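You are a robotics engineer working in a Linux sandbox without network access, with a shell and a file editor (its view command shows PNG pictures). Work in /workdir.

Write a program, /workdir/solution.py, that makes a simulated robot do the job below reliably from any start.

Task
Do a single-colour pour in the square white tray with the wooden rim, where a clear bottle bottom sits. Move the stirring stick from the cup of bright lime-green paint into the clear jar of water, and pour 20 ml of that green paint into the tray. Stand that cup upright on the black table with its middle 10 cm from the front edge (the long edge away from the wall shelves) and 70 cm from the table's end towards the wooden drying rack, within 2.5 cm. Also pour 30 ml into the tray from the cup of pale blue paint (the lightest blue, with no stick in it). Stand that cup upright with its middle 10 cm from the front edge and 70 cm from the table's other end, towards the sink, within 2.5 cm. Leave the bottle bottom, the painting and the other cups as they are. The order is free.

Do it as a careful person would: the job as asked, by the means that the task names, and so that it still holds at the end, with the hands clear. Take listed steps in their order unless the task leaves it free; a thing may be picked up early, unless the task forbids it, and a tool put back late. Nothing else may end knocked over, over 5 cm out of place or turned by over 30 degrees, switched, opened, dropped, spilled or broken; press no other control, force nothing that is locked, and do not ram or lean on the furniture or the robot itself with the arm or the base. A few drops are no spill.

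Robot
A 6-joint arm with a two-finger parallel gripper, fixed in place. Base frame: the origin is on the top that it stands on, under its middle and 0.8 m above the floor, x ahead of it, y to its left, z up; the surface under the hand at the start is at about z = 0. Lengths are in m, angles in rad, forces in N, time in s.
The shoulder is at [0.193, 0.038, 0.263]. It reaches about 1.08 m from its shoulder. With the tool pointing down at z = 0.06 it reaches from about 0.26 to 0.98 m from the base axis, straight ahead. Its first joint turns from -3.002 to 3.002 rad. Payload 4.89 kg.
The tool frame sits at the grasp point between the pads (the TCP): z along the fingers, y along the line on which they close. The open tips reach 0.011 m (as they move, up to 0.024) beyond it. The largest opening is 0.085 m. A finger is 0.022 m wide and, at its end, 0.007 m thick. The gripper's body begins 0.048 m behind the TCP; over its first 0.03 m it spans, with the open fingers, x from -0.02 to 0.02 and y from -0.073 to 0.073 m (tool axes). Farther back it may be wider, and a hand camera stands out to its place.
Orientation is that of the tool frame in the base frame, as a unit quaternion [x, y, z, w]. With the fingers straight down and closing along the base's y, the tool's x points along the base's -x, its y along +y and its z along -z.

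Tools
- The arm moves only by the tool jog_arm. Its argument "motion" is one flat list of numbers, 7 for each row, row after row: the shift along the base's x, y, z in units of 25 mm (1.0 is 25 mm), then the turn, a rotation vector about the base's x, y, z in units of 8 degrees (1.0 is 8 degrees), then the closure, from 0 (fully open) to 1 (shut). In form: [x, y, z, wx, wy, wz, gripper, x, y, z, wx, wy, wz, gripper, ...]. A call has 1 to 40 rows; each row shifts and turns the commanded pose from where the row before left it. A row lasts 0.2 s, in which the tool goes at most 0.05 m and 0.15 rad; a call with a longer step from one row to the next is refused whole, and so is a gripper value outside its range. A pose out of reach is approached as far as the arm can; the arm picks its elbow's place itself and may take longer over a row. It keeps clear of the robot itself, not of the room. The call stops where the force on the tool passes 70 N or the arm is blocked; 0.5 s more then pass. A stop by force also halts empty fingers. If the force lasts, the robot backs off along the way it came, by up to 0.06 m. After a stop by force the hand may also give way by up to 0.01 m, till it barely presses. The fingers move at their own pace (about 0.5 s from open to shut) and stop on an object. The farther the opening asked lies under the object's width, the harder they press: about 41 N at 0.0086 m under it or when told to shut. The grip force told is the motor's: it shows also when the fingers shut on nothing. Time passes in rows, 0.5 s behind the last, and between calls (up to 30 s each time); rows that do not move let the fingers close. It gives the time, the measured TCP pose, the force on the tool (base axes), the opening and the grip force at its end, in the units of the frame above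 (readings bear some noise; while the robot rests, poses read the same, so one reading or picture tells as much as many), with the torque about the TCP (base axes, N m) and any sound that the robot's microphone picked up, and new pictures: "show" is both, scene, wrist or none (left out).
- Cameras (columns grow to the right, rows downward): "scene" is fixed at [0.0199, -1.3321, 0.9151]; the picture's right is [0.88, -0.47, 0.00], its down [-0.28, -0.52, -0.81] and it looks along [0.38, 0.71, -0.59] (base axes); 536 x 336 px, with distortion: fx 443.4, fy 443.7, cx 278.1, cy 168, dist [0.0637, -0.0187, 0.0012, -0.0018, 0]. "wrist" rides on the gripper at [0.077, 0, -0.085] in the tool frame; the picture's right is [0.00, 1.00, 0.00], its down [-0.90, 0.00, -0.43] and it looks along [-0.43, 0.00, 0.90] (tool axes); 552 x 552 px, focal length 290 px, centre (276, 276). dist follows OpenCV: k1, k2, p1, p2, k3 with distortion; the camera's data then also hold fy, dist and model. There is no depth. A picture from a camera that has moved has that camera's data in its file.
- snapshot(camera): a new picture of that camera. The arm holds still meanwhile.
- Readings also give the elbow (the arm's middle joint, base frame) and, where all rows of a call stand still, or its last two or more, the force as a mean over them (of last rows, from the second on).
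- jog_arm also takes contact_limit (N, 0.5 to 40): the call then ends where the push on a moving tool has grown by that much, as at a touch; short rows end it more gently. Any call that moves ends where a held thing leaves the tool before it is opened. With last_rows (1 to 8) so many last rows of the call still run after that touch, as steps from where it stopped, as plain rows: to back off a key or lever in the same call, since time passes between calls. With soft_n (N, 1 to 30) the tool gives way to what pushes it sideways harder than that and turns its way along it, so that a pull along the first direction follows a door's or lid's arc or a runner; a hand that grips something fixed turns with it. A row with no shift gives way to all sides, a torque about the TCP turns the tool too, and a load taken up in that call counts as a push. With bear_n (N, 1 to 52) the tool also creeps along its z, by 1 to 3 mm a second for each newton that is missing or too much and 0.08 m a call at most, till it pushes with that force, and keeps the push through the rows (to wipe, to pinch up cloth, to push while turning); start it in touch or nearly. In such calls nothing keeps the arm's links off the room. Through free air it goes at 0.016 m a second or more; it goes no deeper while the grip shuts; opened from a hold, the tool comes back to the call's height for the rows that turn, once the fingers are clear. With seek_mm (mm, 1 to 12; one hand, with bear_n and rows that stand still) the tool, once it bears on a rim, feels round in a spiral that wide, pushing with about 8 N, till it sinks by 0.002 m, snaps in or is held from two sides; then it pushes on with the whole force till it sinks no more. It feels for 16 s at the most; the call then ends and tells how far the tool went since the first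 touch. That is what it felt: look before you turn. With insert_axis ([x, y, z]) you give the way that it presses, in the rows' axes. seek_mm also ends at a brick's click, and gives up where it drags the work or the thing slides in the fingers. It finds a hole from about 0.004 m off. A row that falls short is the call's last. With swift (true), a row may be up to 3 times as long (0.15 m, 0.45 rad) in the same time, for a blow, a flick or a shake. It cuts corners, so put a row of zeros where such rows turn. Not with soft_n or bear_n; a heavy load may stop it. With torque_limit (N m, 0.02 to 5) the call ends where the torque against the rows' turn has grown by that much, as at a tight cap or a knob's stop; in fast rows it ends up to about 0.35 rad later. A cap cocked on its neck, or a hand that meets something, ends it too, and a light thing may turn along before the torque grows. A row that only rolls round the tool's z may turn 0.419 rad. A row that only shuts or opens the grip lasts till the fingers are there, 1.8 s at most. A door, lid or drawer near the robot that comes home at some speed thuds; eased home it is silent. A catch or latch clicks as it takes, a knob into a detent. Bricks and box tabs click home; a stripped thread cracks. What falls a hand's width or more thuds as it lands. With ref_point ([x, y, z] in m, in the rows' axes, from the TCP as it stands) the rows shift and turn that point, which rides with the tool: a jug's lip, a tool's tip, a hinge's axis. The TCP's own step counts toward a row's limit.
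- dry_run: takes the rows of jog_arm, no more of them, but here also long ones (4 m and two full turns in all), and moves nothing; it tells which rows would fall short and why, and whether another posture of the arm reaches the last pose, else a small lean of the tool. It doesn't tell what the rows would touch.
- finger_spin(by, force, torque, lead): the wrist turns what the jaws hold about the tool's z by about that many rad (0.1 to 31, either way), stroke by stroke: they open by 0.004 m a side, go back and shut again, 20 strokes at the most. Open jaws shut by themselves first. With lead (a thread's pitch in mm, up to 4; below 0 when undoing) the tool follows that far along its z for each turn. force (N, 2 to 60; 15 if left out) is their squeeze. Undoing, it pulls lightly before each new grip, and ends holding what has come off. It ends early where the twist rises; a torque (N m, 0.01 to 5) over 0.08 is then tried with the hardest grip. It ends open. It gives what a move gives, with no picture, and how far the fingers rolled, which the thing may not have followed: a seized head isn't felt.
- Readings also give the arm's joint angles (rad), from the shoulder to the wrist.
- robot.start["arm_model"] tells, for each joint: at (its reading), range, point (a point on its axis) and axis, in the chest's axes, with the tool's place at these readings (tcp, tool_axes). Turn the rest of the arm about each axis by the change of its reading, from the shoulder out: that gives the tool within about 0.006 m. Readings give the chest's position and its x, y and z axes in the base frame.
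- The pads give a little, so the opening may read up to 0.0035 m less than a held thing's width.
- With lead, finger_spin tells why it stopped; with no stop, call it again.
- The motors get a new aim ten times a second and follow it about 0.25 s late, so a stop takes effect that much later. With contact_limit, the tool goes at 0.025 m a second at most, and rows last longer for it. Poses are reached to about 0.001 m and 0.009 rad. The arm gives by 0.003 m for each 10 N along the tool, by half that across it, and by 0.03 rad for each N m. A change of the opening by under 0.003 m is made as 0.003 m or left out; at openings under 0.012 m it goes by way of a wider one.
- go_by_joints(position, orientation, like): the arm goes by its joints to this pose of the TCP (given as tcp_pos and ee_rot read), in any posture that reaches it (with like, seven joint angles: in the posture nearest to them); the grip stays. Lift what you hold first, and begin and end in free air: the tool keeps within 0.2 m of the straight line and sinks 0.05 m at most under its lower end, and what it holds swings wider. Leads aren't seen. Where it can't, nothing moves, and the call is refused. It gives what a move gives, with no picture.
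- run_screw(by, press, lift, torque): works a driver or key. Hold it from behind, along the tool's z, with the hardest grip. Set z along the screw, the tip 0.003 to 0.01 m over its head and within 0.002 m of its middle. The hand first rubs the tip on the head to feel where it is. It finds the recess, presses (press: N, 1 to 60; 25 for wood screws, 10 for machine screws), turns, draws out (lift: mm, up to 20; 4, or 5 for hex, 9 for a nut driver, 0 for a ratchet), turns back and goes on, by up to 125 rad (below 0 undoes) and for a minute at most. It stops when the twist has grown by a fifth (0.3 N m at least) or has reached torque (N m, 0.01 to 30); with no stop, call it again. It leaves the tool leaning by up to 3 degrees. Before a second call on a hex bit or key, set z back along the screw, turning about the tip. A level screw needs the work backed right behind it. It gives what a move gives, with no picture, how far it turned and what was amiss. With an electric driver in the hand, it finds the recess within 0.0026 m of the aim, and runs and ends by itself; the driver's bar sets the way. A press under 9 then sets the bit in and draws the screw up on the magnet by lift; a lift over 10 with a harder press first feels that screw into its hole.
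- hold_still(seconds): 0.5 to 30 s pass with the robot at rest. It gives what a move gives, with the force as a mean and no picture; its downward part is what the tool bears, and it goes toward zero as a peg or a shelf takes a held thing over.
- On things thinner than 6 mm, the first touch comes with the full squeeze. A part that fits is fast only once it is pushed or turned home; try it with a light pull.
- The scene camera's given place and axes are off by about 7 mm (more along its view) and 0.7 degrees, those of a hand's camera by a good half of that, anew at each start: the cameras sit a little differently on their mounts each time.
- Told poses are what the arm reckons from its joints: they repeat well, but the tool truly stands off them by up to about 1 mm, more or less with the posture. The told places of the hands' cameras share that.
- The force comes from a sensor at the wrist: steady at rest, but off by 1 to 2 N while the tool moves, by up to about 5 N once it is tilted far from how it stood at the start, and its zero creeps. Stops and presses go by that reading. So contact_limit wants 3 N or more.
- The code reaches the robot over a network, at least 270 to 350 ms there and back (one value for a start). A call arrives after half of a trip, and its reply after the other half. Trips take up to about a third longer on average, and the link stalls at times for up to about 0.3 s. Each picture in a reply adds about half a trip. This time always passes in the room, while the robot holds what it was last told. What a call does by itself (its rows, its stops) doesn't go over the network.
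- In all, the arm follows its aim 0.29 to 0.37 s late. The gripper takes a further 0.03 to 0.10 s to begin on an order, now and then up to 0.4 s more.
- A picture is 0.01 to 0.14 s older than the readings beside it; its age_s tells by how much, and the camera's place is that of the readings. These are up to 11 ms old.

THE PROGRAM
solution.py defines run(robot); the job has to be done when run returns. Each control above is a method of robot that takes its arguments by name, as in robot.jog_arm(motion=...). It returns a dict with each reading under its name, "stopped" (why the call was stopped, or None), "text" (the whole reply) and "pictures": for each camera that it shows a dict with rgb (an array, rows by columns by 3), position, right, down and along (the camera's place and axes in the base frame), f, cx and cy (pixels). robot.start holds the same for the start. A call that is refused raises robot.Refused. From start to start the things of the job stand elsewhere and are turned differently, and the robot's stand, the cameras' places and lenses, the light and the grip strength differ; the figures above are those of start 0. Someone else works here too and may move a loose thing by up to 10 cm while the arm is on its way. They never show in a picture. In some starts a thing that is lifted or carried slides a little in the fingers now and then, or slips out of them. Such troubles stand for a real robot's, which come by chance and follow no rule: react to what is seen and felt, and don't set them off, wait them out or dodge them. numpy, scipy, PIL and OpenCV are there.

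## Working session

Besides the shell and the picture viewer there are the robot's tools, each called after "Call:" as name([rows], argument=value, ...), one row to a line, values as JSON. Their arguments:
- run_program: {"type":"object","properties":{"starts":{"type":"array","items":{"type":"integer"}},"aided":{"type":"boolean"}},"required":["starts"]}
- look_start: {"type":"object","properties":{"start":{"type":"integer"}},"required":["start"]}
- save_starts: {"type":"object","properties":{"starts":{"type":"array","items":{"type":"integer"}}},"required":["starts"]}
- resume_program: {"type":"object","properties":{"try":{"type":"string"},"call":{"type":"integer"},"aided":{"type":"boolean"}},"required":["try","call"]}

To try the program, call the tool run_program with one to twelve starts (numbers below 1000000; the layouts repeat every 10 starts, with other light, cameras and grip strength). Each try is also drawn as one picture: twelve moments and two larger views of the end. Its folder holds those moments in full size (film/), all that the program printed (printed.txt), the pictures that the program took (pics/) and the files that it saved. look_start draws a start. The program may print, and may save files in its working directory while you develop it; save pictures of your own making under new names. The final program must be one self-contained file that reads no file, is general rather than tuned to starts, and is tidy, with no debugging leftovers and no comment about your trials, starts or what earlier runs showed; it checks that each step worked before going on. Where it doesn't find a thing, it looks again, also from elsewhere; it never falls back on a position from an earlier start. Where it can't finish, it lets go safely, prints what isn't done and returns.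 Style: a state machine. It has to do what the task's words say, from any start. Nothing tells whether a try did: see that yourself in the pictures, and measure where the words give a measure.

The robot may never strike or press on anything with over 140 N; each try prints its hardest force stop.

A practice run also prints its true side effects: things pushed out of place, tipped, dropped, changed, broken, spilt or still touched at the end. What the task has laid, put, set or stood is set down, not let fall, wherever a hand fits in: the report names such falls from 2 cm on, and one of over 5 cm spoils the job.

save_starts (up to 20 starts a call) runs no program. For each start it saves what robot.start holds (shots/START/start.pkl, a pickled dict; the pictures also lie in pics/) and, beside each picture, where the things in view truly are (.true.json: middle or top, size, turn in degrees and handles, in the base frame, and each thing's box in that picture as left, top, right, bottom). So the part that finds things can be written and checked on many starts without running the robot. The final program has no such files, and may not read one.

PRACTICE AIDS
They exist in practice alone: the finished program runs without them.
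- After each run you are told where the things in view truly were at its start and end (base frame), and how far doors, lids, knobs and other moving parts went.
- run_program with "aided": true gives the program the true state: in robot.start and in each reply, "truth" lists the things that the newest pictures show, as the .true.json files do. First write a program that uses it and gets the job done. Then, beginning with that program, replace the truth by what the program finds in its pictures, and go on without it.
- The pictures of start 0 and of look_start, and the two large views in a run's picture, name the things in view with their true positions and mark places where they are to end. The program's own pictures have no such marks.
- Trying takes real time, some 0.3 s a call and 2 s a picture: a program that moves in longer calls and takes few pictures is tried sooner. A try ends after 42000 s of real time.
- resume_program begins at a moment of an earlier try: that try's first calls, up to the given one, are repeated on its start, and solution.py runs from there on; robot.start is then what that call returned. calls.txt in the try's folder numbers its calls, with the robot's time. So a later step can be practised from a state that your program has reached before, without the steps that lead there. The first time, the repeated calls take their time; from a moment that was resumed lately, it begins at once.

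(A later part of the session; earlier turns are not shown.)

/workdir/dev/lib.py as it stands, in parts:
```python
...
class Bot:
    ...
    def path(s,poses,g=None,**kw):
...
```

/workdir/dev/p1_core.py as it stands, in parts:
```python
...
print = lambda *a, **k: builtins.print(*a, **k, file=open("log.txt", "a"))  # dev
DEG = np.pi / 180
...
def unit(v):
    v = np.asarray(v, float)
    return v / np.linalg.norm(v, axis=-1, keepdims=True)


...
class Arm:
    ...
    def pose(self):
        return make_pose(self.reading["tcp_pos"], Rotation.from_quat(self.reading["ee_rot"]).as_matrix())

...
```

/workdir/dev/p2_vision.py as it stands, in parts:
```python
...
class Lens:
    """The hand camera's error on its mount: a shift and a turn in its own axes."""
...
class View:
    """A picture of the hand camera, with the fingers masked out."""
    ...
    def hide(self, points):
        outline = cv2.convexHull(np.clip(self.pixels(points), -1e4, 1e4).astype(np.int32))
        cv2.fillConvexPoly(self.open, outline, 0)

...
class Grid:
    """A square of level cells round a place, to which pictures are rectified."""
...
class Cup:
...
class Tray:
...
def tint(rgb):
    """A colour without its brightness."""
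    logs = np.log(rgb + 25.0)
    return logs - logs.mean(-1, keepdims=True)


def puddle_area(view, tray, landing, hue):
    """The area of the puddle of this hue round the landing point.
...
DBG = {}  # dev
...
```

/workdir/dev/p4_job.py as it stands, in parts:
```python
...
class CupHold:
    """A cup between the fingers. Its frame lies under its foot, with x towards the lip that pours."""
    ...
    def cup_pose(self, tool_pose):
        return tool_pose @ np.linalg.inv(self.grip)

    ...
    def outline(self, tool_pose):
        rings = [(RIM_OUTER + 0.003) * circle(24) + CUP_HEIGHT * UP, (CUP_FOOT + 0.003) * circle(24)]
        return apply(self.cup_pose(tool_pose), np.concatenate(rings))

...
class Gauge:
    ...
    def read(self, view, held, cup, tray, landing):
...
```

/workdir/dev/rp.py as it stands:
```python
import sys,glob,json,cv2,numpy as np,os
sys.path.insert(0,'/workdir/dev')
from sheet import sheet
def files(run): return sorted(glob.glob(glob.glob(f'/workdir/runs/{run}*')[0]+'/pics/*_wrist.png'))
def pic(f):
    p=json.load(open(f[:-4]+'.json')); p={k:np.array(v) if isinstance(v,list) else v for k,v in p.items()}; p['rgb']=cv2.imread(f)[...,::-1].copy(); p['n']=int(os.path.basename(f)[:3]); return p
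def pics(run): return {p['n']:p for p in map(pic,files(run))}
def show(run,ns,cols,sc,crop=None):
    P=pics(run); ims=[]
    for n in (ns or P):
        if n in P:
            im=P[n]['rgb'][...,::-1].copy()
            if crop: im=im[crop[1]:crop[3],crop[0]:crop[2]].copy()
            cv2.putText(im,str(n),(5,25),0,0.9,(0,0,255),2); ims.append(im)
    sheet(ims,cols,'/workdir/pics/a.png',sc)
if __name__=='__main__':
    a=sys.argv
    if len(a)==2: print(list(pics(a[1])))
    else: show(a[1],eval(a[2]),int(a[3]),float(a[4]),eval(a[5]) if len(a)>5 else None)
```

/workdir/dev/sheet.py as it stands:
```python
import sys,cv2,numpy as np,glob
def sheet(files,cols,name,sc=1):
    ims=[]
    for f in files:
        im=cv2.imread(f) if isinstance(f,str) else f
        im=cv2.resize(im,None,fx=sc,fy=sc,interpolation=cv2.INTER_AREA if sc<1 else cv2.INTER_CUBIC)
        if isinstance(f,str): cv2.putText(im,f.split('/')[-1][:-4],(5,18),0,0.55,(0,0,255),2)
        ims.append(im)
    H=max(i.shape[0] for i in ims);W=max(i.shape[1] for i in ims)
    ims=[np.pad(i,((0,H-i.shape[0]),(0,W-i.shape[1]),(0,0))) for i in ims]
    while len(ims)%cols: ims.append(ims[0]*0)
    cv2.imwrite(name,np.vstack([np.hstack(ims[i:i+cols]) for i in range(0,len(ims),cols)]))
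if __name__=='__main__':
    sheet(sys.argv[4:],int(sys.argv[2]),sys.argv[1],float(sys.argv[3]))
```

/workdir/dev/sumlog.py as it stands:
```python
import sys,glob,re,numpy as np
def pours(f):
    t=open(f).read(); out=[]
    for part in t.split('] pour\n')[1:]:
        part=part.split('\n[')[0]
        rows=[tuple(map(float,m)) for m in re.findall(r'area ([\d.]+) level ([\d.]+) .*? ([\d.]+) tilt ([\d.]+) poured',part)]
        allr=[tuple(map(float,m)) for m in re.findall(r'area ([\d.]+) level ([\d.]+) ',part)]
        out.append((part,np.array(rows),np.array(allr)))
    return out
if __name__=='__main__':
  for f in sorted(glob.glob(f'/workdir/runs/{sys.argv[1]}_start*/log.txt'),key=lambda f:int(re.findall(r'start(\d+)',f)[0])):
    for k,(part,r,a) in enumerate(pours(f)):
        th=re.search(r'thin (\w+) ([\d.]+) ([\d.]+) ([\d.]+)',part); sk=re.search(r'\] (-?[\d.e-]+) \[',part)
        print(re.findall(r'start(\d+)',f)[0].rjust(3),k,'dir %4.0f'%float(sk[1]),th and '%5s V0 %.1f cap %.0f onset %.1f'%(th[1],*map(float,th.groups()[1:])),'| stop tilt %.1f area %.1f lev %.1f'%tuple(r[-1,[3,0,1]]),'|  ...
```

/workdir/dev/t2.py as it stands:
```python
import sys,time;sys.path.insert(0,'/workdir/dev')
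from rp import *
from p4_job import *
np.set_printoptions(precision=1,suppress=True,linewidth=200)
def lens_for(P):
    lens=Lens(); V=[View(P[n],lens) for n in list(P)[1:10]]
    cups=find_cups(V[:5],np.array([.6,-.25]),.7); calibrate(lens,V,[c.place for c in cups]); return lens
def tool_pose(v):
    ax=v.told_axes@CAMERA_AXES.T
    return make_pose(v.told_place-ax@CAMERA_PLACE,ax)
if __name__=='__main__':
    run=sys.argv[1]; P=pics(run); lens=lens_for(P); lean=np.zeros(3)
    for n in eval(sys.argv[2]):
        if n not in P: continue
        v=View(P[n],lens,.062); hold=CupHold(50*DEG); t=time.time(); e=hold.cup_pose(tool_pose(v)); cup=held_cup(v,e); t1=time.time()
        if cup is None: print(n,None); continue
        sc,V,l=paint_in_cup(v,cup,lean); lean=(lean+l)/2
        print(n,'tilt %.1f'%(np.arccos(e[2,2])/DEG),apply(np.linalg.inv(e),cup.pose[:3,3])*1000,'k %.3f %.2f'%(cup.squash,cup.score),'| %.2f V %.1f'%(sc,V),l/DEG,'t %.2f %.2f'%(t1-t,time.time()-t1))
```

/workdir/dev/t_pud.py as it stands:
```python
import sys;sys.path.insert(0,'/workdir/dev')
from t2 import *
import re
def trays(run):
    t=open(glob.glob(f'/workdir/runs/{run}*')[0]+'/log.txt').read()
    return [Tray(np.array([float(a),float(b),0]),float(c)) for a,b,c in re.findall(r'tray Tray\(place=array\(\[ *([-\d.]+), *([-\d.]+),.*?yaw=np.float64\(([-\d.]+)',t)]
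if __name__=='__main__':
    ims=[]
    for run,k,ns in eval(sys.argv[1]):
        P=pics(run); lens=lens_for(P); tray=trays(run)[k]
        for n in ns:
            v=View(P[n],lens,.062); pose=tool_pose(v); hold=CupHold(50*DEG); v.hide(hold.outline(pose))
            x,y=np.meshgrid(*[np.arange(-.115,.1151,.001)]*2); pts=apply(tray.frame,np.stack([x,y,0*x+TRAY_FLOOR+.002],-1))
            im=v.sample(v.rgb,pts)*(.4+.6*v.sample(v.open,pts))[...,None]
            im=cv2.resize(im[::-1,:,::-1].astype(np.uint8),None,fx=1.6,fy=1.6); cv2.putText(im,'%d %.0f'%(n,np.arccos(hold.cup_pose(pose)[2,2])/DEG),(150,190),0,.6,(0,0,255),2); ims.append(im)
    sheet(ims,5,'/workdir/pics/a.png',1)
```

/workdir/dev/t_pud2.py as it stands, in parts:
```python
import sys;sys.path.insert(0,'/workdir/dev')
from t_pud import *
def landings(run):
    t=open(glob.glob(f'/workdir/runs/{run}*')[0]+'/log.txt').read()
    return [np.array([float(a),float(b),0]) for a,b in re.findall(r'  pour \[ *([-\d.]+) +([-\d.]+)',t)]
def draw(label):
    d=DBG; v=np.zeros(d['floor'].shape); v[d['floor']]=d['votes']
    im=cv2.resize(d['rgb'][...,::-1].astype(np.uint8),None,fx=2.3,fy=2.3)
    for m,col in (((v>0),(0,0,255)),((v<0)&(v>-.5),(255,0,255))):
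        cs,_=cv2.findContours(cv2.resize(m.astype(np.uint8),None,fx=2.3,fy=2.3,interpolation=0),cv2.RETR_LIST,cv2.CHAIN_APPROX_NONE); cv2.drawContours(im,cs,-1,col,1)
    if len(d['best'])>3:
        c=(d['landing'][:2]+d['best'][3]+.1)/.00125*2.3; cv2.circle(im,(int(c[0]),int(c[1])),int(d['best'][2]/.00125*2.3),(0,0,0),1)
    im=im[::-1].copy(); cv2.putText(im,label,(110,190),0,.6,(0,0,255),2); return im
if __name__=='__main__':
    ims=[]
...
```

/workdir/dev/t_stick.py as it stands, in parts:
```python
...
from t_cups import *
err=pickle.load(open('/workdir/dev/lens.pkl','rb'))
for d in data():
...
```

View /workdir/pics/a.png

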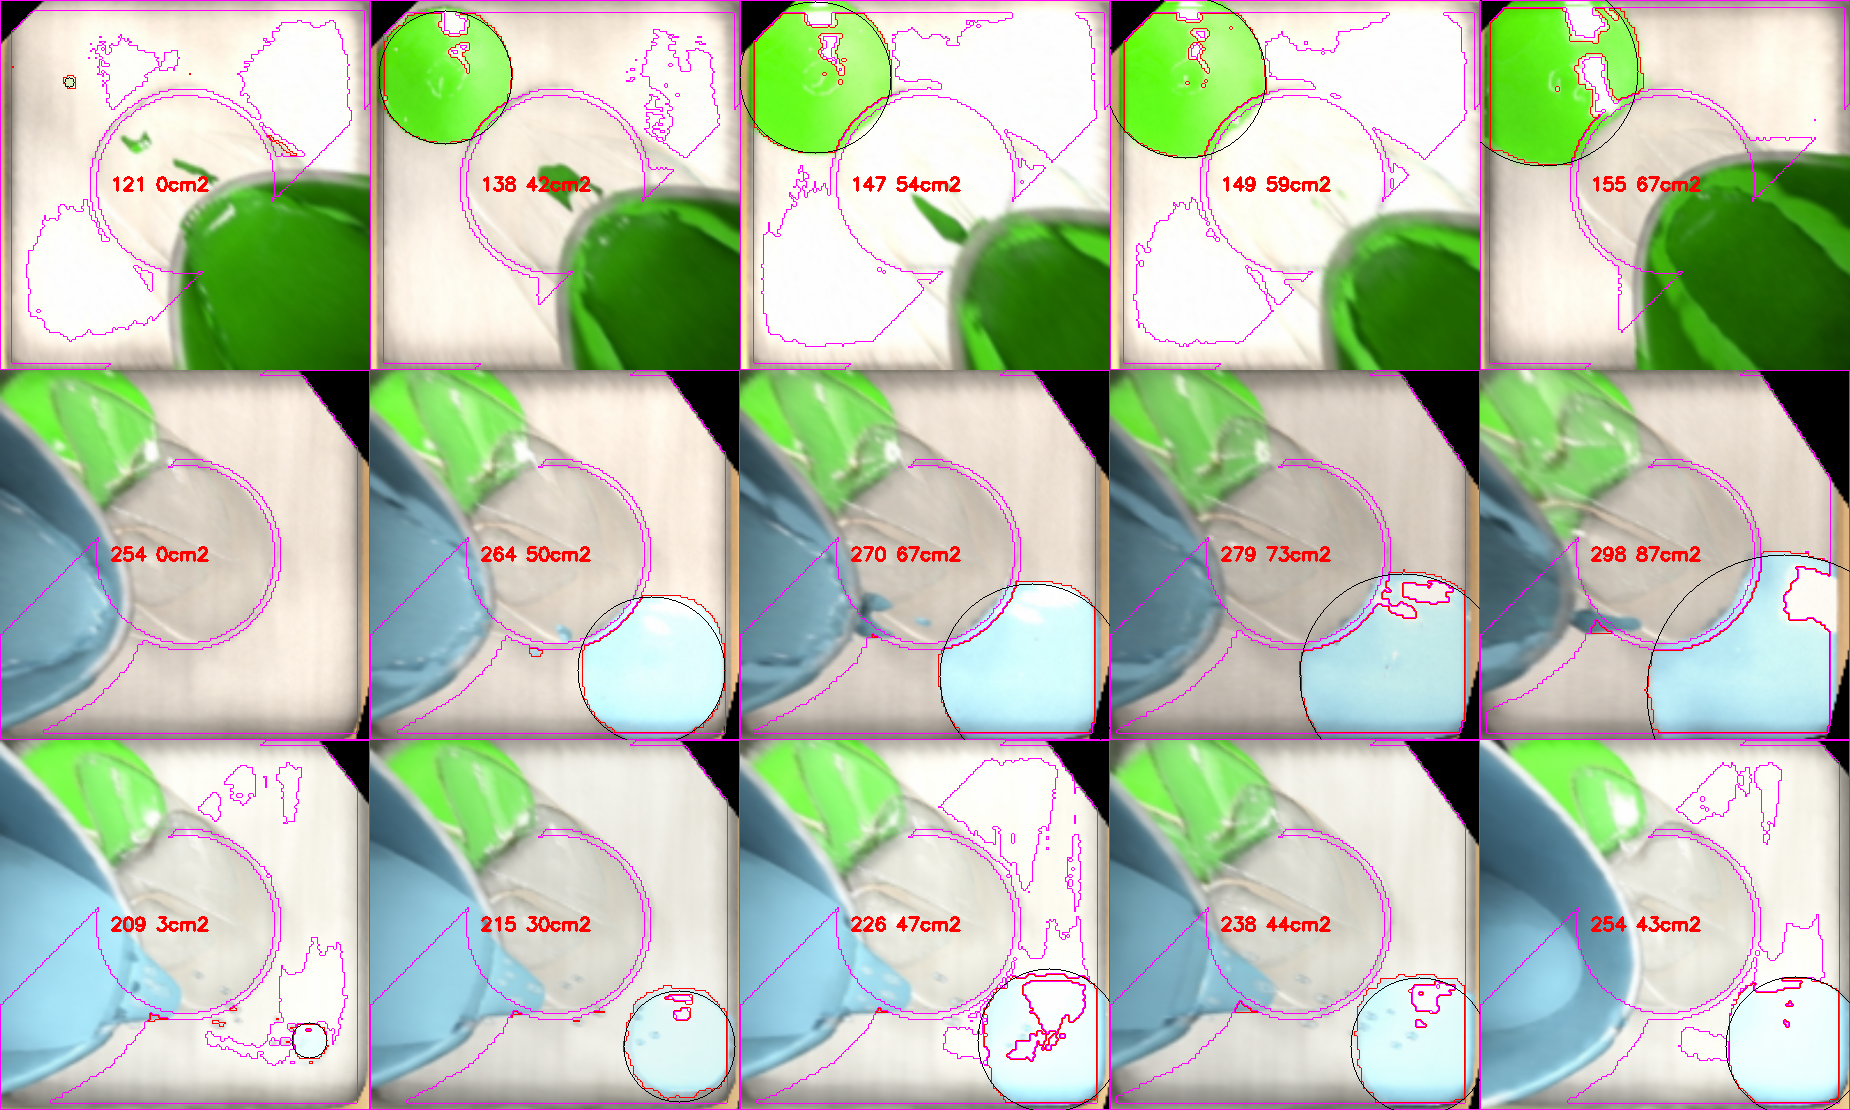

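```bash
cd /workdir; cat > dev/pourdata.py <<'E'
# collects, per pour, the pictures with lens, tray, landing, cup hue -> pickle cache
import sys;sys.path.insert(0,'/workdir/dev')
from t2 import *
import re,pickle,os
def load(run):
    d=glob.glob(f'/workdir/runs/{run}')[0]; t=open(d+'/log.txt').read(); P=pics(run)
    f=d+'/lens.pkl'
    if os.path.exists(f): lens=Lens(); lens.error=pickle.load(open(f,'rb'))
    else:
        m=re.search(r'lens \[(.*?)\]',t); lens=Lens(); lens.error=np.array(m[1].split(),float)/1000
    tilt={}
    for n,p in P.items():
        v=View(p,lens,.062); pose=tool_pose(v); c=CupHold(50*DEG).cup_pose(pose); tilt[n]=(np.arccos(c[2,2])/DEG,pose[2,3],abs(pose[2,1]))
    out=[];parts=t.split('] pour\n'); ns=[n for n in P if n>40]
    for k in range(1,len(parts)):
        before=''.join(parts[:k]); part=parts[k].split('\n[')[0]
        a,b,c=re.findall(r'tray Tray\(place=array\(\[ *([-\d.]+), *([-\d.]+),.*?yaw=np.float64\(([-\d.]+)',before)[-1]
        tray=Tray(np.array([float(a),float(b),0]),float(c))
        hue=float(re.findall(r'  cup Cup.*?hue=([\d.]+)',before)[-1])
        L=re.search(r'  pour \[ *([-\d.]+) +([-\d.]+)',part); L=np.array([float(L[1]),float(L[2]),0])
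        rows=re.findall(r'area ([\d.]+) level ([\d.]+) score ([\d.]+).*?rim ([\d.]+)(?: +([\d.]+) tilt ([\d.]+))?',part)
        first=next(n for n in ns if tilt[n][1]<.16 and 38<tilt[n][0]<52 and tilt[n][2]<.03)
        i=ns.index(first); sel=ns[i:i+len(rows)]; ns=ns[i+len(rows)+1:]
        out.append(dict(run=run,k=k-1,lens=lens,tray=tray,hue=hue,landing=L,ns=sel,P=[P[n] for n in sel],tilt=[tilt[n][0] for n in sel],
             area=[float(r[0]) for r in rows],level=[float(r[1]) for r in rows],score=[float(r[2]) for r in rows],time=[float(r[4] or 'nan') for r in rows]))
    return out
def view_of(d,i):
    v=View(d['P'][i],d['lens'],.062); pose=tool_pose(v); v.hide(CupHold(50*DEG).outline(pose)); return v
if __name__=='__main__':
    for d in load(sys.argv[1]):
        print(d['k'],' '.join('%d:%.0f:%.0f'%x for x in zip(range(999),d['tilt'],d['area'])))
E
cat > dev/t_pud3.py <<'E'
import sys;sys.path.insert(0,'/workdir/dev')
from pourdata import *
from t_pud2 import draw
ims=[]
for run,k,ii in eval(sys.argv[1]):
    d=load(run)[k]
    for i in ii:
        r=puddle_area(view_of(d,i),d['tray'],d['landing'],d['hue']); ims.append(draw('s%s %d %.0fd %.0f'%(run.split('start')[1],i,d['tilt'][i],r*1e4)))
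sheet(ims,5,'/workdir/pics/a.png',1)
E
for s in 2 4 9 11 1 7; do python dev/pourdata.py 019_start$s | tail -1; done
```

```text
(no output)
```

```bash
cd /workdir; python dev/pourdata.py 019_start2; ls; ls -la log.txt; tail -3 log.txt
```

```text
dev
log.txt
pics
runs
shots
solution.py
start0
-rw-r--r-- 1 agent agent 5451 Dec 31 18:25 log.txt
1 0:45:0 1:48:0 2:51:0 3:54:0 4:55:0 5:56:0 6:58:0 7:59:0 8:60:0 9:61:0 10:62:0 11:63:0 12:65:4 13:66:12 14:67:20 15:66:23 16:67:28 17:68:34 18:68:39 19:68:44 20:69:43 21:69:49 22:70:50 23:70:56 24:71:54 25:71:56 26:71:61 27:72:60 28:72:62 29:61:65 30:59:65 31:57:65 32:73:64 33:73:68 34:74:69 35:62:74 36:60:75 37:58:74 38:74:72 39:62:76 40:60:77 41:59:76
0 0:45:0 1:48:0 2:51:0 3:54:0 4:55:0 5:56:0 6:58:0 7:59:0 8:60:0 9:61:0 10:63:0 11:64:0 12:65:0 13:66:0 14:67:0 15:68:0 16:70:0 17:71:0 18:72:0 19:73:0 20:75:0 21:76:0 22:77:0 23:78:0 24:79:3 25:81:16 26:81:26 27:81:33 28:82:39 29:83:42 30:83:42 31:85:46 32:85:50 33:86:51 34:87:55 35:75:57 36:73:61 37:71:62
1 0:45:0 1:48:0 2:51:0 3:54:0 4:55:0 5:56:0 6:58:8 7:58:0 8:59:0 9:59:0 10:60:0 11:61:0 12:63:7 13:64:0 14:64:0 15:65:0 16:66:0 17:67:0 18:67:0 19:68:0 20:68:0 21:69:0 22:70:0 23:70:0 24:71:0 25:73:0 26:74:0 27:74:0 28:75:0 29:75:0 30:76:13 31:77:33 32:77:47 33:79:60 34:79:63 35:79:66 36:80:67 37:80:69 38:80:71 39:80:70 40:81:72 41:82:73 42:82:75 43:82:77 44:83:78 45:83:79 46:84:80 47:85:82 48:85:82 49:85:85 50:85:85 51:86:86 52:87:87 53:87:88 54:87:90 55:88:91 56:88:92 57:89:94 58:89:94 59:90:96 60:91:97 61:91:62 62:92:98
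```

```bash
cd /workdir; sed -i 's/^from p4_job import \*$/from p4_job import *\nfrom builtins import print/' dev/t2.py; rm log.txt; for s in 4 9 11 7; do python dev/pourdata.py 019_start$s | tail -1; done; python dev/t_pud3.py "[('019_start2',1,[6,12,31,33,61]),('019_start4',1,[3,8,12,19,26]),('019_start9',1,[3,23,26,30,31]),('019_start1',1,[20,24,28,33,41])]"
```

```text
1 0:45:0 1:48:0 2:51:0 3:54:26 4:55:0 5:56:0 6:58:0 7:59:4 8:60:8 9:60:0 10:61:0 11:62:0 12:64:9 13:65:2 14:65:0 15:65:0 16:66:0 17:67:2 18:68:2 19:69:10 20:69:0 21:70:0 22:70:0 23:71:0 24:72:16 25:73:29 26:74:44 27:74:54 28:74:60 29:74:62 30:75:65 31:75:67 32:76:70 33:76:70 34:77:70 35:77:71 36:78:70 37:79:70 38:79:70 39:80:70 40:80:70 41:81:70 42:82:70 43:82:76 44:82:80 45:82:83 46:70:87 47:68:88 48:66:88 49:83:88 50:71:88 51:69:89 52:67:88
1 0:45:0 1:48:0 2:51:0 3:54:10 4:55:0 5:56:0 6:57:0 7:58:0 8:58:0 9:59:0 10:60:0 11:60:0 12:61:0 13:63:0 14:64:0 15:65:0 16:66:0 17:67:0 18:68:0 19:68:0 20:69:0 21:70:0 22:70:0 23:71:5 24:72:0 25:72:0 26:72:15 27:73:0 28:74:16 29:74:27 30:75:77 31:76:43 32:76:53 33:76:58 34:76:62 35:76:62 36:77:66 37:78:68 38:78:71 39:78:72 40:79:72 41:79:74 42:80:75 43:81:77 44:81:79 45:81:79 46:81:80 47:82:82 48:82:84 49:83:84 50:83:87 51:84:87 52:84:90 53:85:89 54:86:91 55:86:91 56:87:93 57:75:119 58:73:96 59:71:98 60:88:98 61:76:98 62:74:99 63:72:98
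1 0:45:0 1:48:0 2:51:0 3:54:0 4:55:0 5:56:0 6:57:0 7:59:0 8:60:0 9:61:6 10:62:0 11:64:0 12:65:0 13:66:0 14:66:10 15:67:0 16:68:0 17:69:0 18:70:0 19:71:0 20:72:1 21:74:0 22:74:1 23:74:20 24:76:41 25:76:58 26:76:64 27:76:68 28:76:69 29:77:72 30:78:74 31:78:76 32:79:77 33:80:80 34:80:81 35:81:83 36:81:86 37:81:85 38:82:87 39:83:89 40:83:90 41:84:91 42:84:93 43:72:94 44:71:95 45:69:96
1 0:45:0 1:48:0 2:51:0 3:54:0 4:55:0 5:56:0 6:58:0 7:59:0 8:60:0 9:61:0 10:62:0 11:63:0 12:65:4 13:66:12 14:67:20 15:66:23 16:67:28 17:68:34 18:68:39 19:68:44 20:69:43 21:69:49 22:70:50 23:70:56 24:71:54 25:71:56 26:71:61 27:72:60 28:72:62 29:61:65 30:59:65 31:57:65 32:73:64 33:73:68 34:74:69 35:62:74 36:60:75 37:58:74 38:74:72 39:62:76 40:60:77 41:59:76
```

View /workdir/pics/a.png

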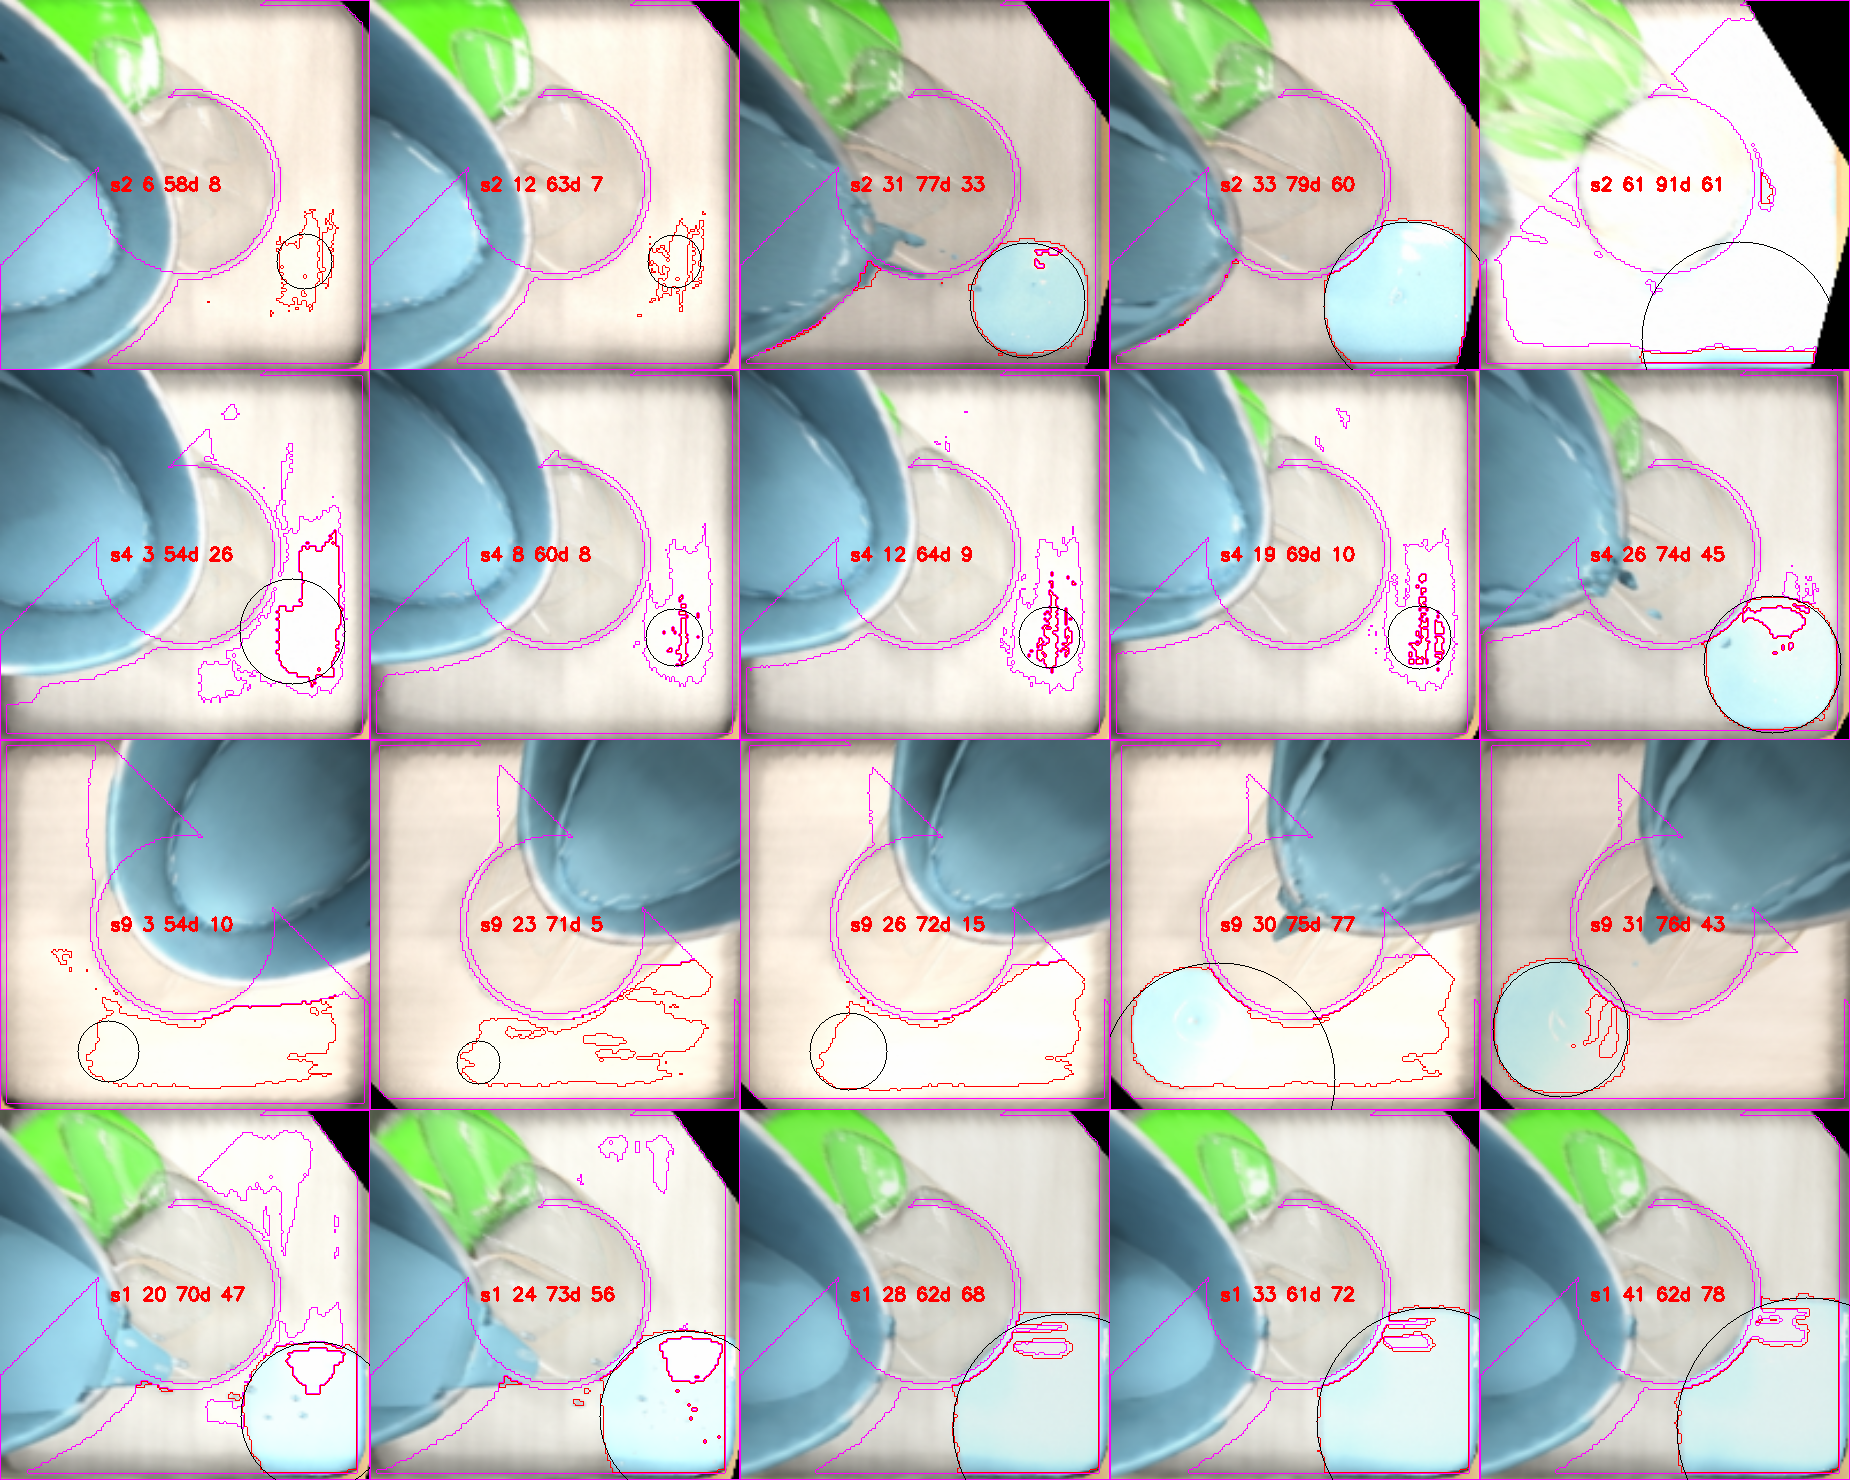

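```bash
cd /workdir; for r in 016_start1 017_start1 018_start1; do echo == $r; ls runs/$r; f=runs/$r/log.txt; [ -f $f ] || f=runs/$r/printed.txt; awk '/\] pour/{n++} n==2' $f | cut -c1-140 | head -70 | tail -45; done
```

```text
== 016_start1
calls.txt
film
film.png
log.txt
pics
printed.txt
solution.py
      level 50.5 score 0.67 lean [0. 0.] rim 0.58
    323.4 tilt 62.4 poured 0.3 flow -0.44
      level 52.6 score 0.68 lean [-0.5 -2. ] rim 0.56
    325.4 tilt 63.6 poured -1.8 flow -1.06
      level 50.1 score 0.67 lean [-0.2  0.5] rim 0.57
    327.4 tilt 64.8 poured 0.7 flow 1.26
      level 47.0 score 0.68 lean [-0.2  1.8] rim 0.57
    329.4 tilt 65.4 poured 3.8 flow 1.54
      level 49.5 score 0.70 lean [-0.8 -0.7] rim 0.58
    331.4 tilt 66.0 poured 1.3 flow -1.23
      level 48.2 score 0.68 lean [ 0. -1.] rim 0.57
    333.4 tilt 67.2 poured 2.6 flow 0.63
      level 42.4 score 0.73 lean [-0.2  1. ] rim 0.57
    335.3 tilt 68.4 poured 8.4 flow 3.06
      level 40.3 score 0.71 lean [-0.2  1.3] rim 0.58
    337.3 tilt 68.4 poured 10.5 flow 1.06
      level 40.0 score 0.75 lean [-0.2 -0.2] rim 0.58
    339.3 tilt 69.0 poured 10.8 flow 0.15
      level 38.3 score 0.73 lean [-0.2 -0.2] rim 0.58
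    341.2 tilt 69.6 poured 12.5 flow 0.88
      level 36.1 score 0.74 lean [-0.2  0.5] rim 0.57
    343.2 tilt 70.2 poured 14.7 flow 1.10
      level 34.6 score 0.74 lean [-0.8 -0.2] rim 0.57
    345.1 tilt 70.8 poured 16.2 flow 0.78
      level 33.0 score 0.72 lean [-0.5 -0.5] rim 0.57
    347.1 tilt 71.4 poured 17.8 flow 0.80
      level 30.8 score 0.73 lean [-0.5 -0.2] rim 0.57
    349.1 tilt 72.0 poured 20.1 flow 1.14
      level 28.4 score 0.71 lean [-0.5  0.3] rim 0.55
    351.1 tilt 72.6 poured 22.4 flow 1.16
      level 27.1 score 0.69 lean [-1.   0.5] rim 0.57
    353.1 tilt 73.2 poured 23.7 flow 0.66
      level 25.0 score 0.74 lean [-0.8  0.3] rim 0.57
    355.0 tilt 73.8 poured 25.8 flow 1.10
      level 24.3 score 0.73 lean [-0.8  0.3] rim 0.57
    357.0 tilt 74.4 poured 26.5 flow 0.35
      level 21.4 score 0.72 lean [-0.3  1.3] rim 0.57
    358.9 tilt 75.0 poured 29.4 flow 1.54
      level 23.9 score 0.64 lean [-0.  -1.2] rim 0.59
      level 25.1 score 0.63 lean [-0.8  0.8] rim 0.59
      level 24.2 score 0.66 lean [-0.5 -1.7] rim 0.58
  poured [27.  25.8 26.6]
      level 20.5 score 0.74 lean [-0.5 -0.7] rim 0.56
    371.0 tilt 75.6 poured 30.3 flow 3.08
      level 22.3 score 0.63 lean [-0.  -1.2] rim 0.59
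== 017_start1
calls.txt
film
film.png
pics
printed.txt
solution.py
== 018_start1
calls.txt
film
film.png
log.txt
pics
printed.txt
solution.py
```

```bash
cd /workdir; python dev/rp.py 016_start1; grep -n "  pour \|tray Tray" runs/016_start1/log.txt runs/019_start1/log.txt; python - <<'E'
import sys;sys.path.insert(0,'dev')
from rp import *
A=pics('016_start1');B=pics('019_start1')
print(list(B)[-50:])
ims=[]
for P,ns in ((A,[215,226,238,254]),(B,None)):
    if ns is None: ns=[list(B)[i] for i in (-30,-24,-16,-5)]
    for n in ns:
        im=P[n]['rgb'][...,::-1].copy(); cv2.putText(im,str(n),(5,25),0,.9,(0,0,255),2); ims.append(im)
sheet(ims,4,'pics/a.png',.8)
E
```

```text
[0, 2, 5, 7, 10, 12, 16, 18, 21, 23, 26, 28, 33, 39, 49, 51, 54, 56, 59, 63, 66, 68, 71, 74, 77, 79, 81, 83, 85, 88, 90, 92, 94, 96, 99, 101, 103, 105, 107, 109, 112, 114, 116, 118, 120, 123, 125, 127, 129, 131, 133, 136, 138, 140, 142, 147, 154, 157, 159, 161, 166, 168, 170, 174, 177, 179, 181, 184, 186, 188, 190, 192, 194, 196, 198, 201, 203, 205, 207, 209, 211, 213, 215, 217, 220, 222, 224, 226, 228, 230, 232, 234, 236, 238, 241, 243, 245, 248, 250, 252, 254, 260, 267, 269, 271, 274, 276]
runs/016_start1/log.txt:26:  tray Tray(place=array([ 0.55244829, -0.51269952,  0.        ]), yaw=np.float64(0.7853981633974483))
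runs/016_start1/log.txt:28:  pour [ 0.46444829 -0.51269952  0.        ] -180.0 [-0.0622254  0.0622254  0.       ]
runs/016_start1/log.txt:76:  tray Tray(place=array([ 0.55244829, -0.51269952,  0.        ]), yaw=np.float64(0.7853981633974483))
runs/016_start1/log.txt:78:  pour [ 0.64044829 -0.51269952  0.        ] -150.00000000000003 [ 0.0622254 -0.0622254  0.       ]
runs/019_start1/log.txt:25:  tray Tray(place=array([ 0.55244829, -0.51269952,  0.        ]), yaw=np.float64(0.7853981633974483))
runs/019_start1/log.txt:27:  pour [ 0.46444829 -0.51269952  0.        ] -180.0 [-0.0622254  0.0622254  0.       ]
runs/019_start1/log.txt:79:  tray Tray(place=array([ 0.55244829, -0.51269952,  0.        ]), yaw=np.float64(0.7853981633974483))
runs/019_start1/log.txt:81:  pour [ 0.64044829 -0.51269952  0.        ] -150.00000000000003 [ 0.0622254 -0.0622254  0.       ]
[173, 178, 180, 182, 186, 189, 191, 193, 195, 197, 200, 202, 204, 206, 208, 210, 212, 214, 216, 218, 221, 223, 225, 227, 229, 231, 233, 235, 237, 239, 242, 244, 246, 248, 250, 252, 255, 257, 260, 262, 265, 267, 269, 271, 274, 276, 279, 281, 286, 293]
```

View /workdir/pics/a.png

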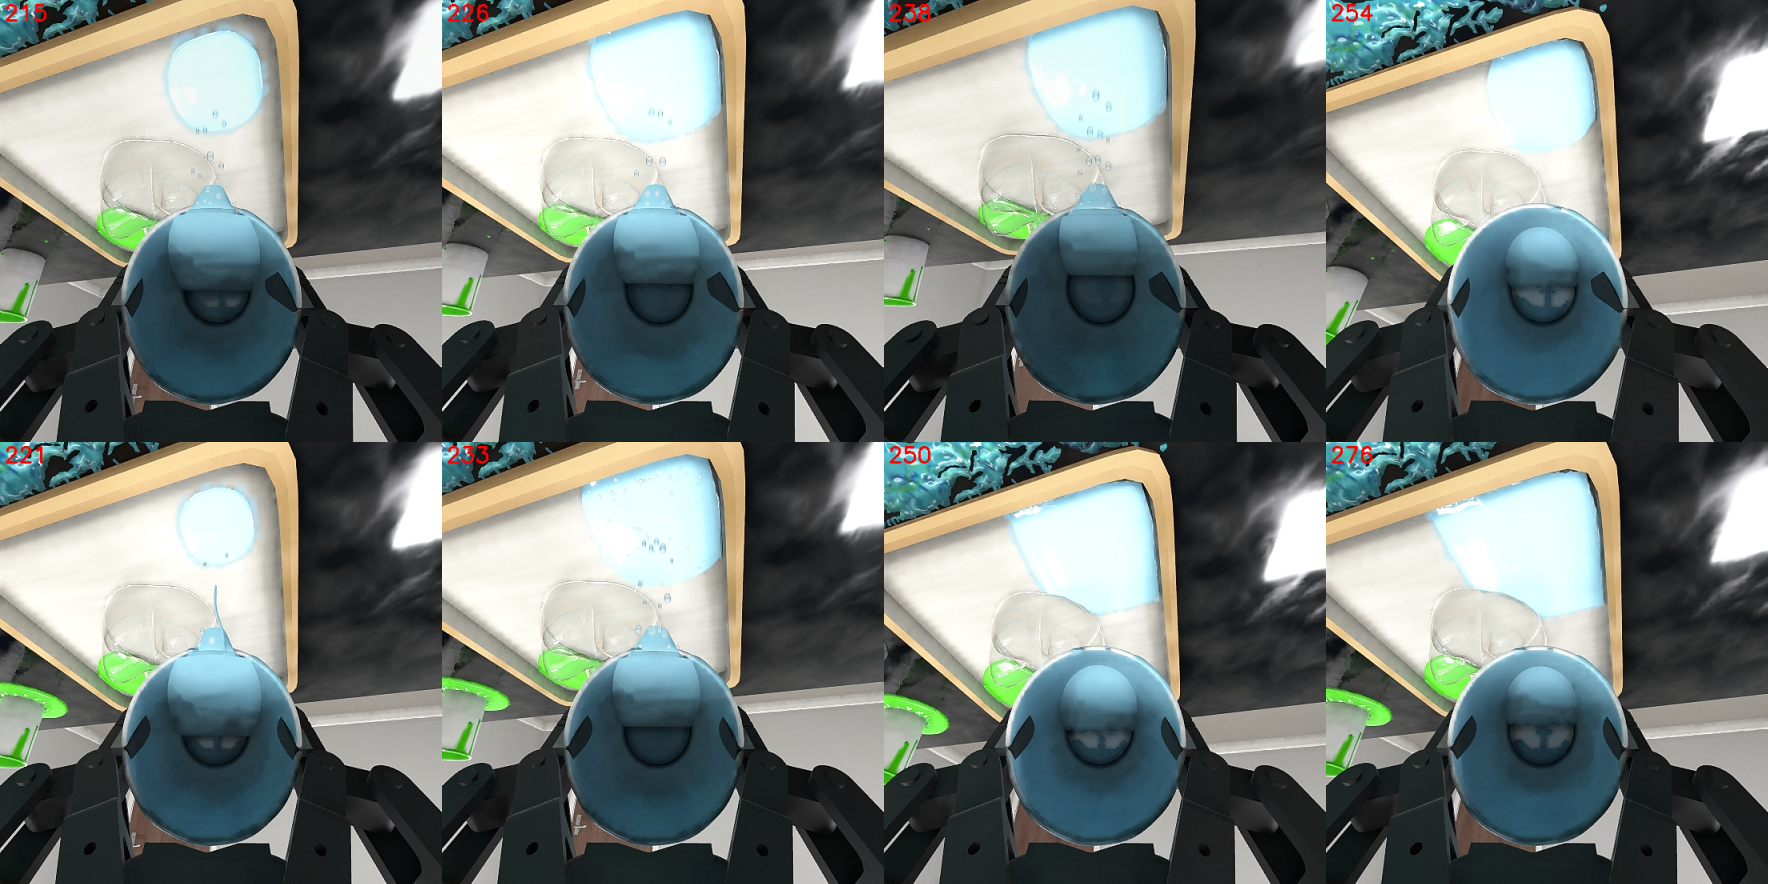

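```bash
cd /workdir
python - <<'E'
import sys;sys.path.insert(0,'dev')
from sumlog import *
for s in [0,1,2,3,4,5,6,7,8,9,11,12]:
    t=open(f'runs/019_start{s}/log.txt').read()
    for k,part in enumerate(t.split('] pour\n')[1:]):
        r=np.array([tuple(map(float,m)) for m in re.findall(r'area ([\d.]+) level ([\d.]+) score ([\d.]+).*? tilt ([\d.]+) poured',part)])
        r=r[r[:,3]<64]
        print(s,k,'lev',' '.join('%.0f'%x for x in r[:,1]),'| sc',' '.join('%.0f'%(100*x) for x in r[:,2]),'| mad %.1f'%np.mean(abs(r[:,1]-np.median(r[:,1]))))
E
```

```text
0 0 lev 40 40 36 30 39 40 44 44 54 41 39 41 | sc 76 72 71 69 72 73 71 69 65 78 81 78 | mad 3.4
0 1 lev 41 41 36 36 40 41 38 39 35 40 41 44 | sc 76 78 71 69 73 68 69 69 69 79 79 76 | mad 1.8
1 0 lev 38 34 31 38 40 44 33 34 38 37 40 43 | sc 77 71 67 76 71 66 62 61 81 81 77 71 | mad 3.0
1 1 lev 52 52 51 51 51 53 53 51 51 52 51 51 | sc 78 75 74 70 66 68 67 68 67 71 70 71 | mad 0.6
2 0 lev 31 26 23 28 28 29 28 32 28 25 27 27 | sc 75 72 67 76 78 74 73 68 74 78 78 76 | mad 1.7
2 1 lev 38 37 37 37 38 35 30 46 43 43 39 38 41 37 37 | sc 74 74 66 69 66 64 61 62 64 62 75 80 73 79 77 | mad 2.5
3 0 lev 28 27 23 27 27 28 30 31 26 25 26 29 | sc 73 69 65 81 80 73 73 69 73 79 76 73 | mad 1.6
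3 1 lev 37 39 37 35 38 35 34 34 33 38 39 38 | sc 74 72 64 69 70 67 68 65 66 76 80 79 | mad 1.7
4 0 lev 39 37 32 40 39 41 28 26 39 38 42 45 | sc 78 70 70 74 75 72 69 65 79 80 76 71 | mad 3.8
4 1 lev 40 41 40 42 43 46 46 50 41 40 44 42 48 | sc 74 72 70 70 69 68 66 64 74 77 76 74 66 | mad 2.6
5 0 lev 38 39 38 32 34 36 38 40 35 32 35 38 | sc 76 74 70 75 77 75 71 65 75 80 78 75 | mad 2.2
5 1 lev 38 41 37 36 38 40 38 34 40 39 41 46 | sc 71 74 71 70 68 66 65 66 74 76 74 69 | mad 2.1
6 0 lev 36 33 29 35 32 36 36 38 40 31 31 37 | sc 73 67 64 71 76 76 73 71 67 81 83 79 | mad 2.6
6 1 lev 39 39 39 40 38 37 36 36 39 38 42 47 | sc 71 71 66 69 69 67 64 67 72 76 76 73 | mad 1.9
7 0 lev 36 33 27 36 34 35 38 42 28 32 32 34 | sc 76 77 72 74 78 75 71 66 78 77 74 71 | mad 2.8
7 1 lev 51 51 52 52 53 50 51 53 52 49 51 50 | sc 73 71 70 64 68 67 66 64 68 66 65 63 | mad 0.9
8 0 lev 40 39 35 39 40 42 46 52 41 38 42 46 | sc 76 73 71 75 76 70 66 62 77 80 74 75 | mad 3.3
8 1 lev 38 34 41 42 47 32 37 37 42 45 48 38 | sc 72 71 70 68 62 62 74 71 71 71 69 74 | mad 4.1
9 0 lev 41 44 36 35 35 34 29 29 29 34 32 30 | sc 78 78 76 72 75 74 73 72 66 72 71 70 | mad 3.5
9 1 lev 38 40 40 42 38 38 34 34 34 32 31 48 46 47 47 | sc 74 73 66 68 70 66 63 63 64 62 61 68 70 68 73 | mad 4.5
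11 0 lev 39 41 36 45 41 44 41 44 41 41 44 46 | sc 77 76 71 66 74 68 67 61 74 76 70 67 | mad 2.1
11 1 lev 40 44 41 35 43 44 38 37 38 40 44 46 | sc 77 73 70 68 72 69 67 63 64 76 78 74 | mad 2.8
12 0 lev 37 36 32 36 37 36 41 44 35 37 38 41 | sc 77 71 71 72 77 74 71 67 81 82 77 73 | mad 2.1
12 1 lev 39 36 33 40 38 41 40 44 47 38 39 40 | sc 76 72 65 70 69 66 68 67 70 77 81 78 | mad 2.4
```

```bash
cd /workdir; ls runs | head -20; for r in runs/00[1-4]*; do echo == $r; head -c 1500 $r/printed.txt; done 2>/dev/null | cut -c1-200 | head -80; head -5 runs/019_start1/calls.txt | cut -c1-300
```

```text
002_start1
003_start1
004_start1
005_start1
006_start1
007_start1
008_start0
008_start9
009_start11
009_start19
009_start2
009_start3
009_start4
009_start5
009_start6
009_start7
009_start8
010_start1
011_start1
012_start1
== runs/002_start1
== runs/003_start1
/workdir/runs/003_start1 [{'name': 'green stirring stick', 'centre': [0.569, -0.086, 0.053], 'size': [0.002, 0.01, 0.114], 'yaw': -60.0, 'tilt': 32, 'foot_top_z': [0.004, 0.102]}, {'name': 'rinse wate
0.1 0.0772
0.2 0.068
0.3 0.0601
0.5 0.042
0.7 0.0252
[-0.5805  0.5824  1.6993  1.7727  1.33   -1.167 ]
time: 15.2
tcp_pos: [0.587, -0.1164, 0.1088]
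ee_rot: [-0.249, 0.929, 0.266, -0.069]
ft_force: [0.1, 0.1, -0.4]
mean force: [0.06, 0.08, -0.41]
moment: [0.04, 0.01, 0.01]
finger_gap: 0.002
grasp_force: 36.2
joint angles: [-0.581, 0.581, 0.0, 1.698, 1.773, 1.328, -1.168]
elbow: [0.2589, -0.1219, 0.6181]
joints allow a turn about the tool's z of: [4.189, -1.745]
chest position: [0.0001, -0.0, 0.2631]
chest axes: [[1.0, 0.0, 0.0], [0.0, 1.0, 0.0], [0.0, 0.0, 1.0]]
time: 27.1
tcp_pos: [0.4527, -0.3394, 0.1308]
ee_rot: [0.499, 0.866, 0.001, -0.002]
ft_force: [0.2, 0.1, 0.4]
moment: [-0.01, 0.03, -0.01]
finger_gap: 0.002
grasp_force: 36.3
joint angles: [-0.974, 0.335, 0.0, 2.072, 2.403, 1.571, 0.07]
elbow: [0.1441, -0.112, 0.6639]
joints allow a turn about the tool's z of: [2.967, -3.142]
chest position: [0.0001, -0.0, 0.2631]
chest axes: [[1.0, 0.0, 0.0], [0.0, 1.0, 0.0], [0.0, 0.0, 1.0]]
[-0.1081  0.6334  2.0676  2.6453  2.2671 -1.4842]
0.16 0.072 0.1 [0.2, 0.0, 1.0]
0.2 0.068 0.0 [0.0, -0.2, 1.1]
0.24 0.0657 1.4 [0.1, -0.2, 1.6]
0.28 0.0636 10.4 [0.1, -0.1, 3.2]
time: 59.3
tcp_pos: [0.5627, -0.0759, 0.1591]
ee_rot: [-0.602, 0.722, -0.22, -0.26]
ft_force: [0.1, -0.6, 0.2]
mean force: [0.09, -0.49, 0.13]
moment: [0.12, -0.02, -0.03]
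finger_gap: 0.0636
grasp_force: 10.4
joint angles: [-0.11, 0.408, 0.0, 2.044, 2.398, 2.264, -1.478]
elbow: [0.229, -0.0109, 0.6532]
chest position: [0
1 3.6 s jog_arm
2 4.0 s snapshot
3 7.4 s jog_arm
4 7.8 s snapshot
5 11.2 s jog_arm
```

```bash
cd /workdir; cat > dev/t_col.py <<'E'
import sys;sys.path.insert(0,'/workdir/dev')
from pourdata import *
import matplotlib; matplotlib.use('Agg'); import matplotlib.pyplot as plt
S=[0,1,2,3,4,5,6,7,8,9,11,12]
fig,ax=plt.subplots(3,4,figsize=(19,12))
for a,s in zip(ax.ravel(),S):
    d=load(f'019_start{s}')[1]; n=len(d['ns'])
    hd=unit(tint(cv2.cvtColor(np.float32([[[d['hue'],.5,200]]]),cv2.COLOR_HSV2RGB)[0,0]))
    for ii,col in ((range(2,12,2),'r'),(range(n-14,n,2),'b')):
        for i in ii:
            puddle_area(view_of(d,i),d['tray'],d['landing'],d['hue']); D=DBG
            v=np.zeros(D['floor'].shape); v[D['floor']]=D['votes']; g=Grid(np.zeros(3),.1,.00125)
            near=np.linalg.norm(g.points-D['landing'],axis=-1)
            m=(np.abs(v+.02)>.5)|(D['rgb'].min(-1)>235); m&=(near<(.06 if col=='r' else .03))&(np.abs(g.points).max(-1)<.095)&(np.linalg.norm(g.points,axis=-1)>.055)
            px=D['rgb'][m][::5]; a.plot(px[:,0],tint(px)@hd,col+'.',ms=1)
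    a.set_title(s); a.grid(); a.set_ylim(-.15,.3); a.set_xlim(100,257)
plt.tight_layout(); plt.savefig('/workdir/pics/a.png',dpi=90)
E
python dev/t_col.py
```

```text
Traceback (most recent call last):
  File "/workdir/dev/t_col.py", line 3, in <module>
    import matplotlib; matplotlib.use('Agg'); import matplotlib.pyplot as plt
    ^^^^^^^^^^^^^^^^^
ModuleNotFoundError: No module named 'matplotlib'
```

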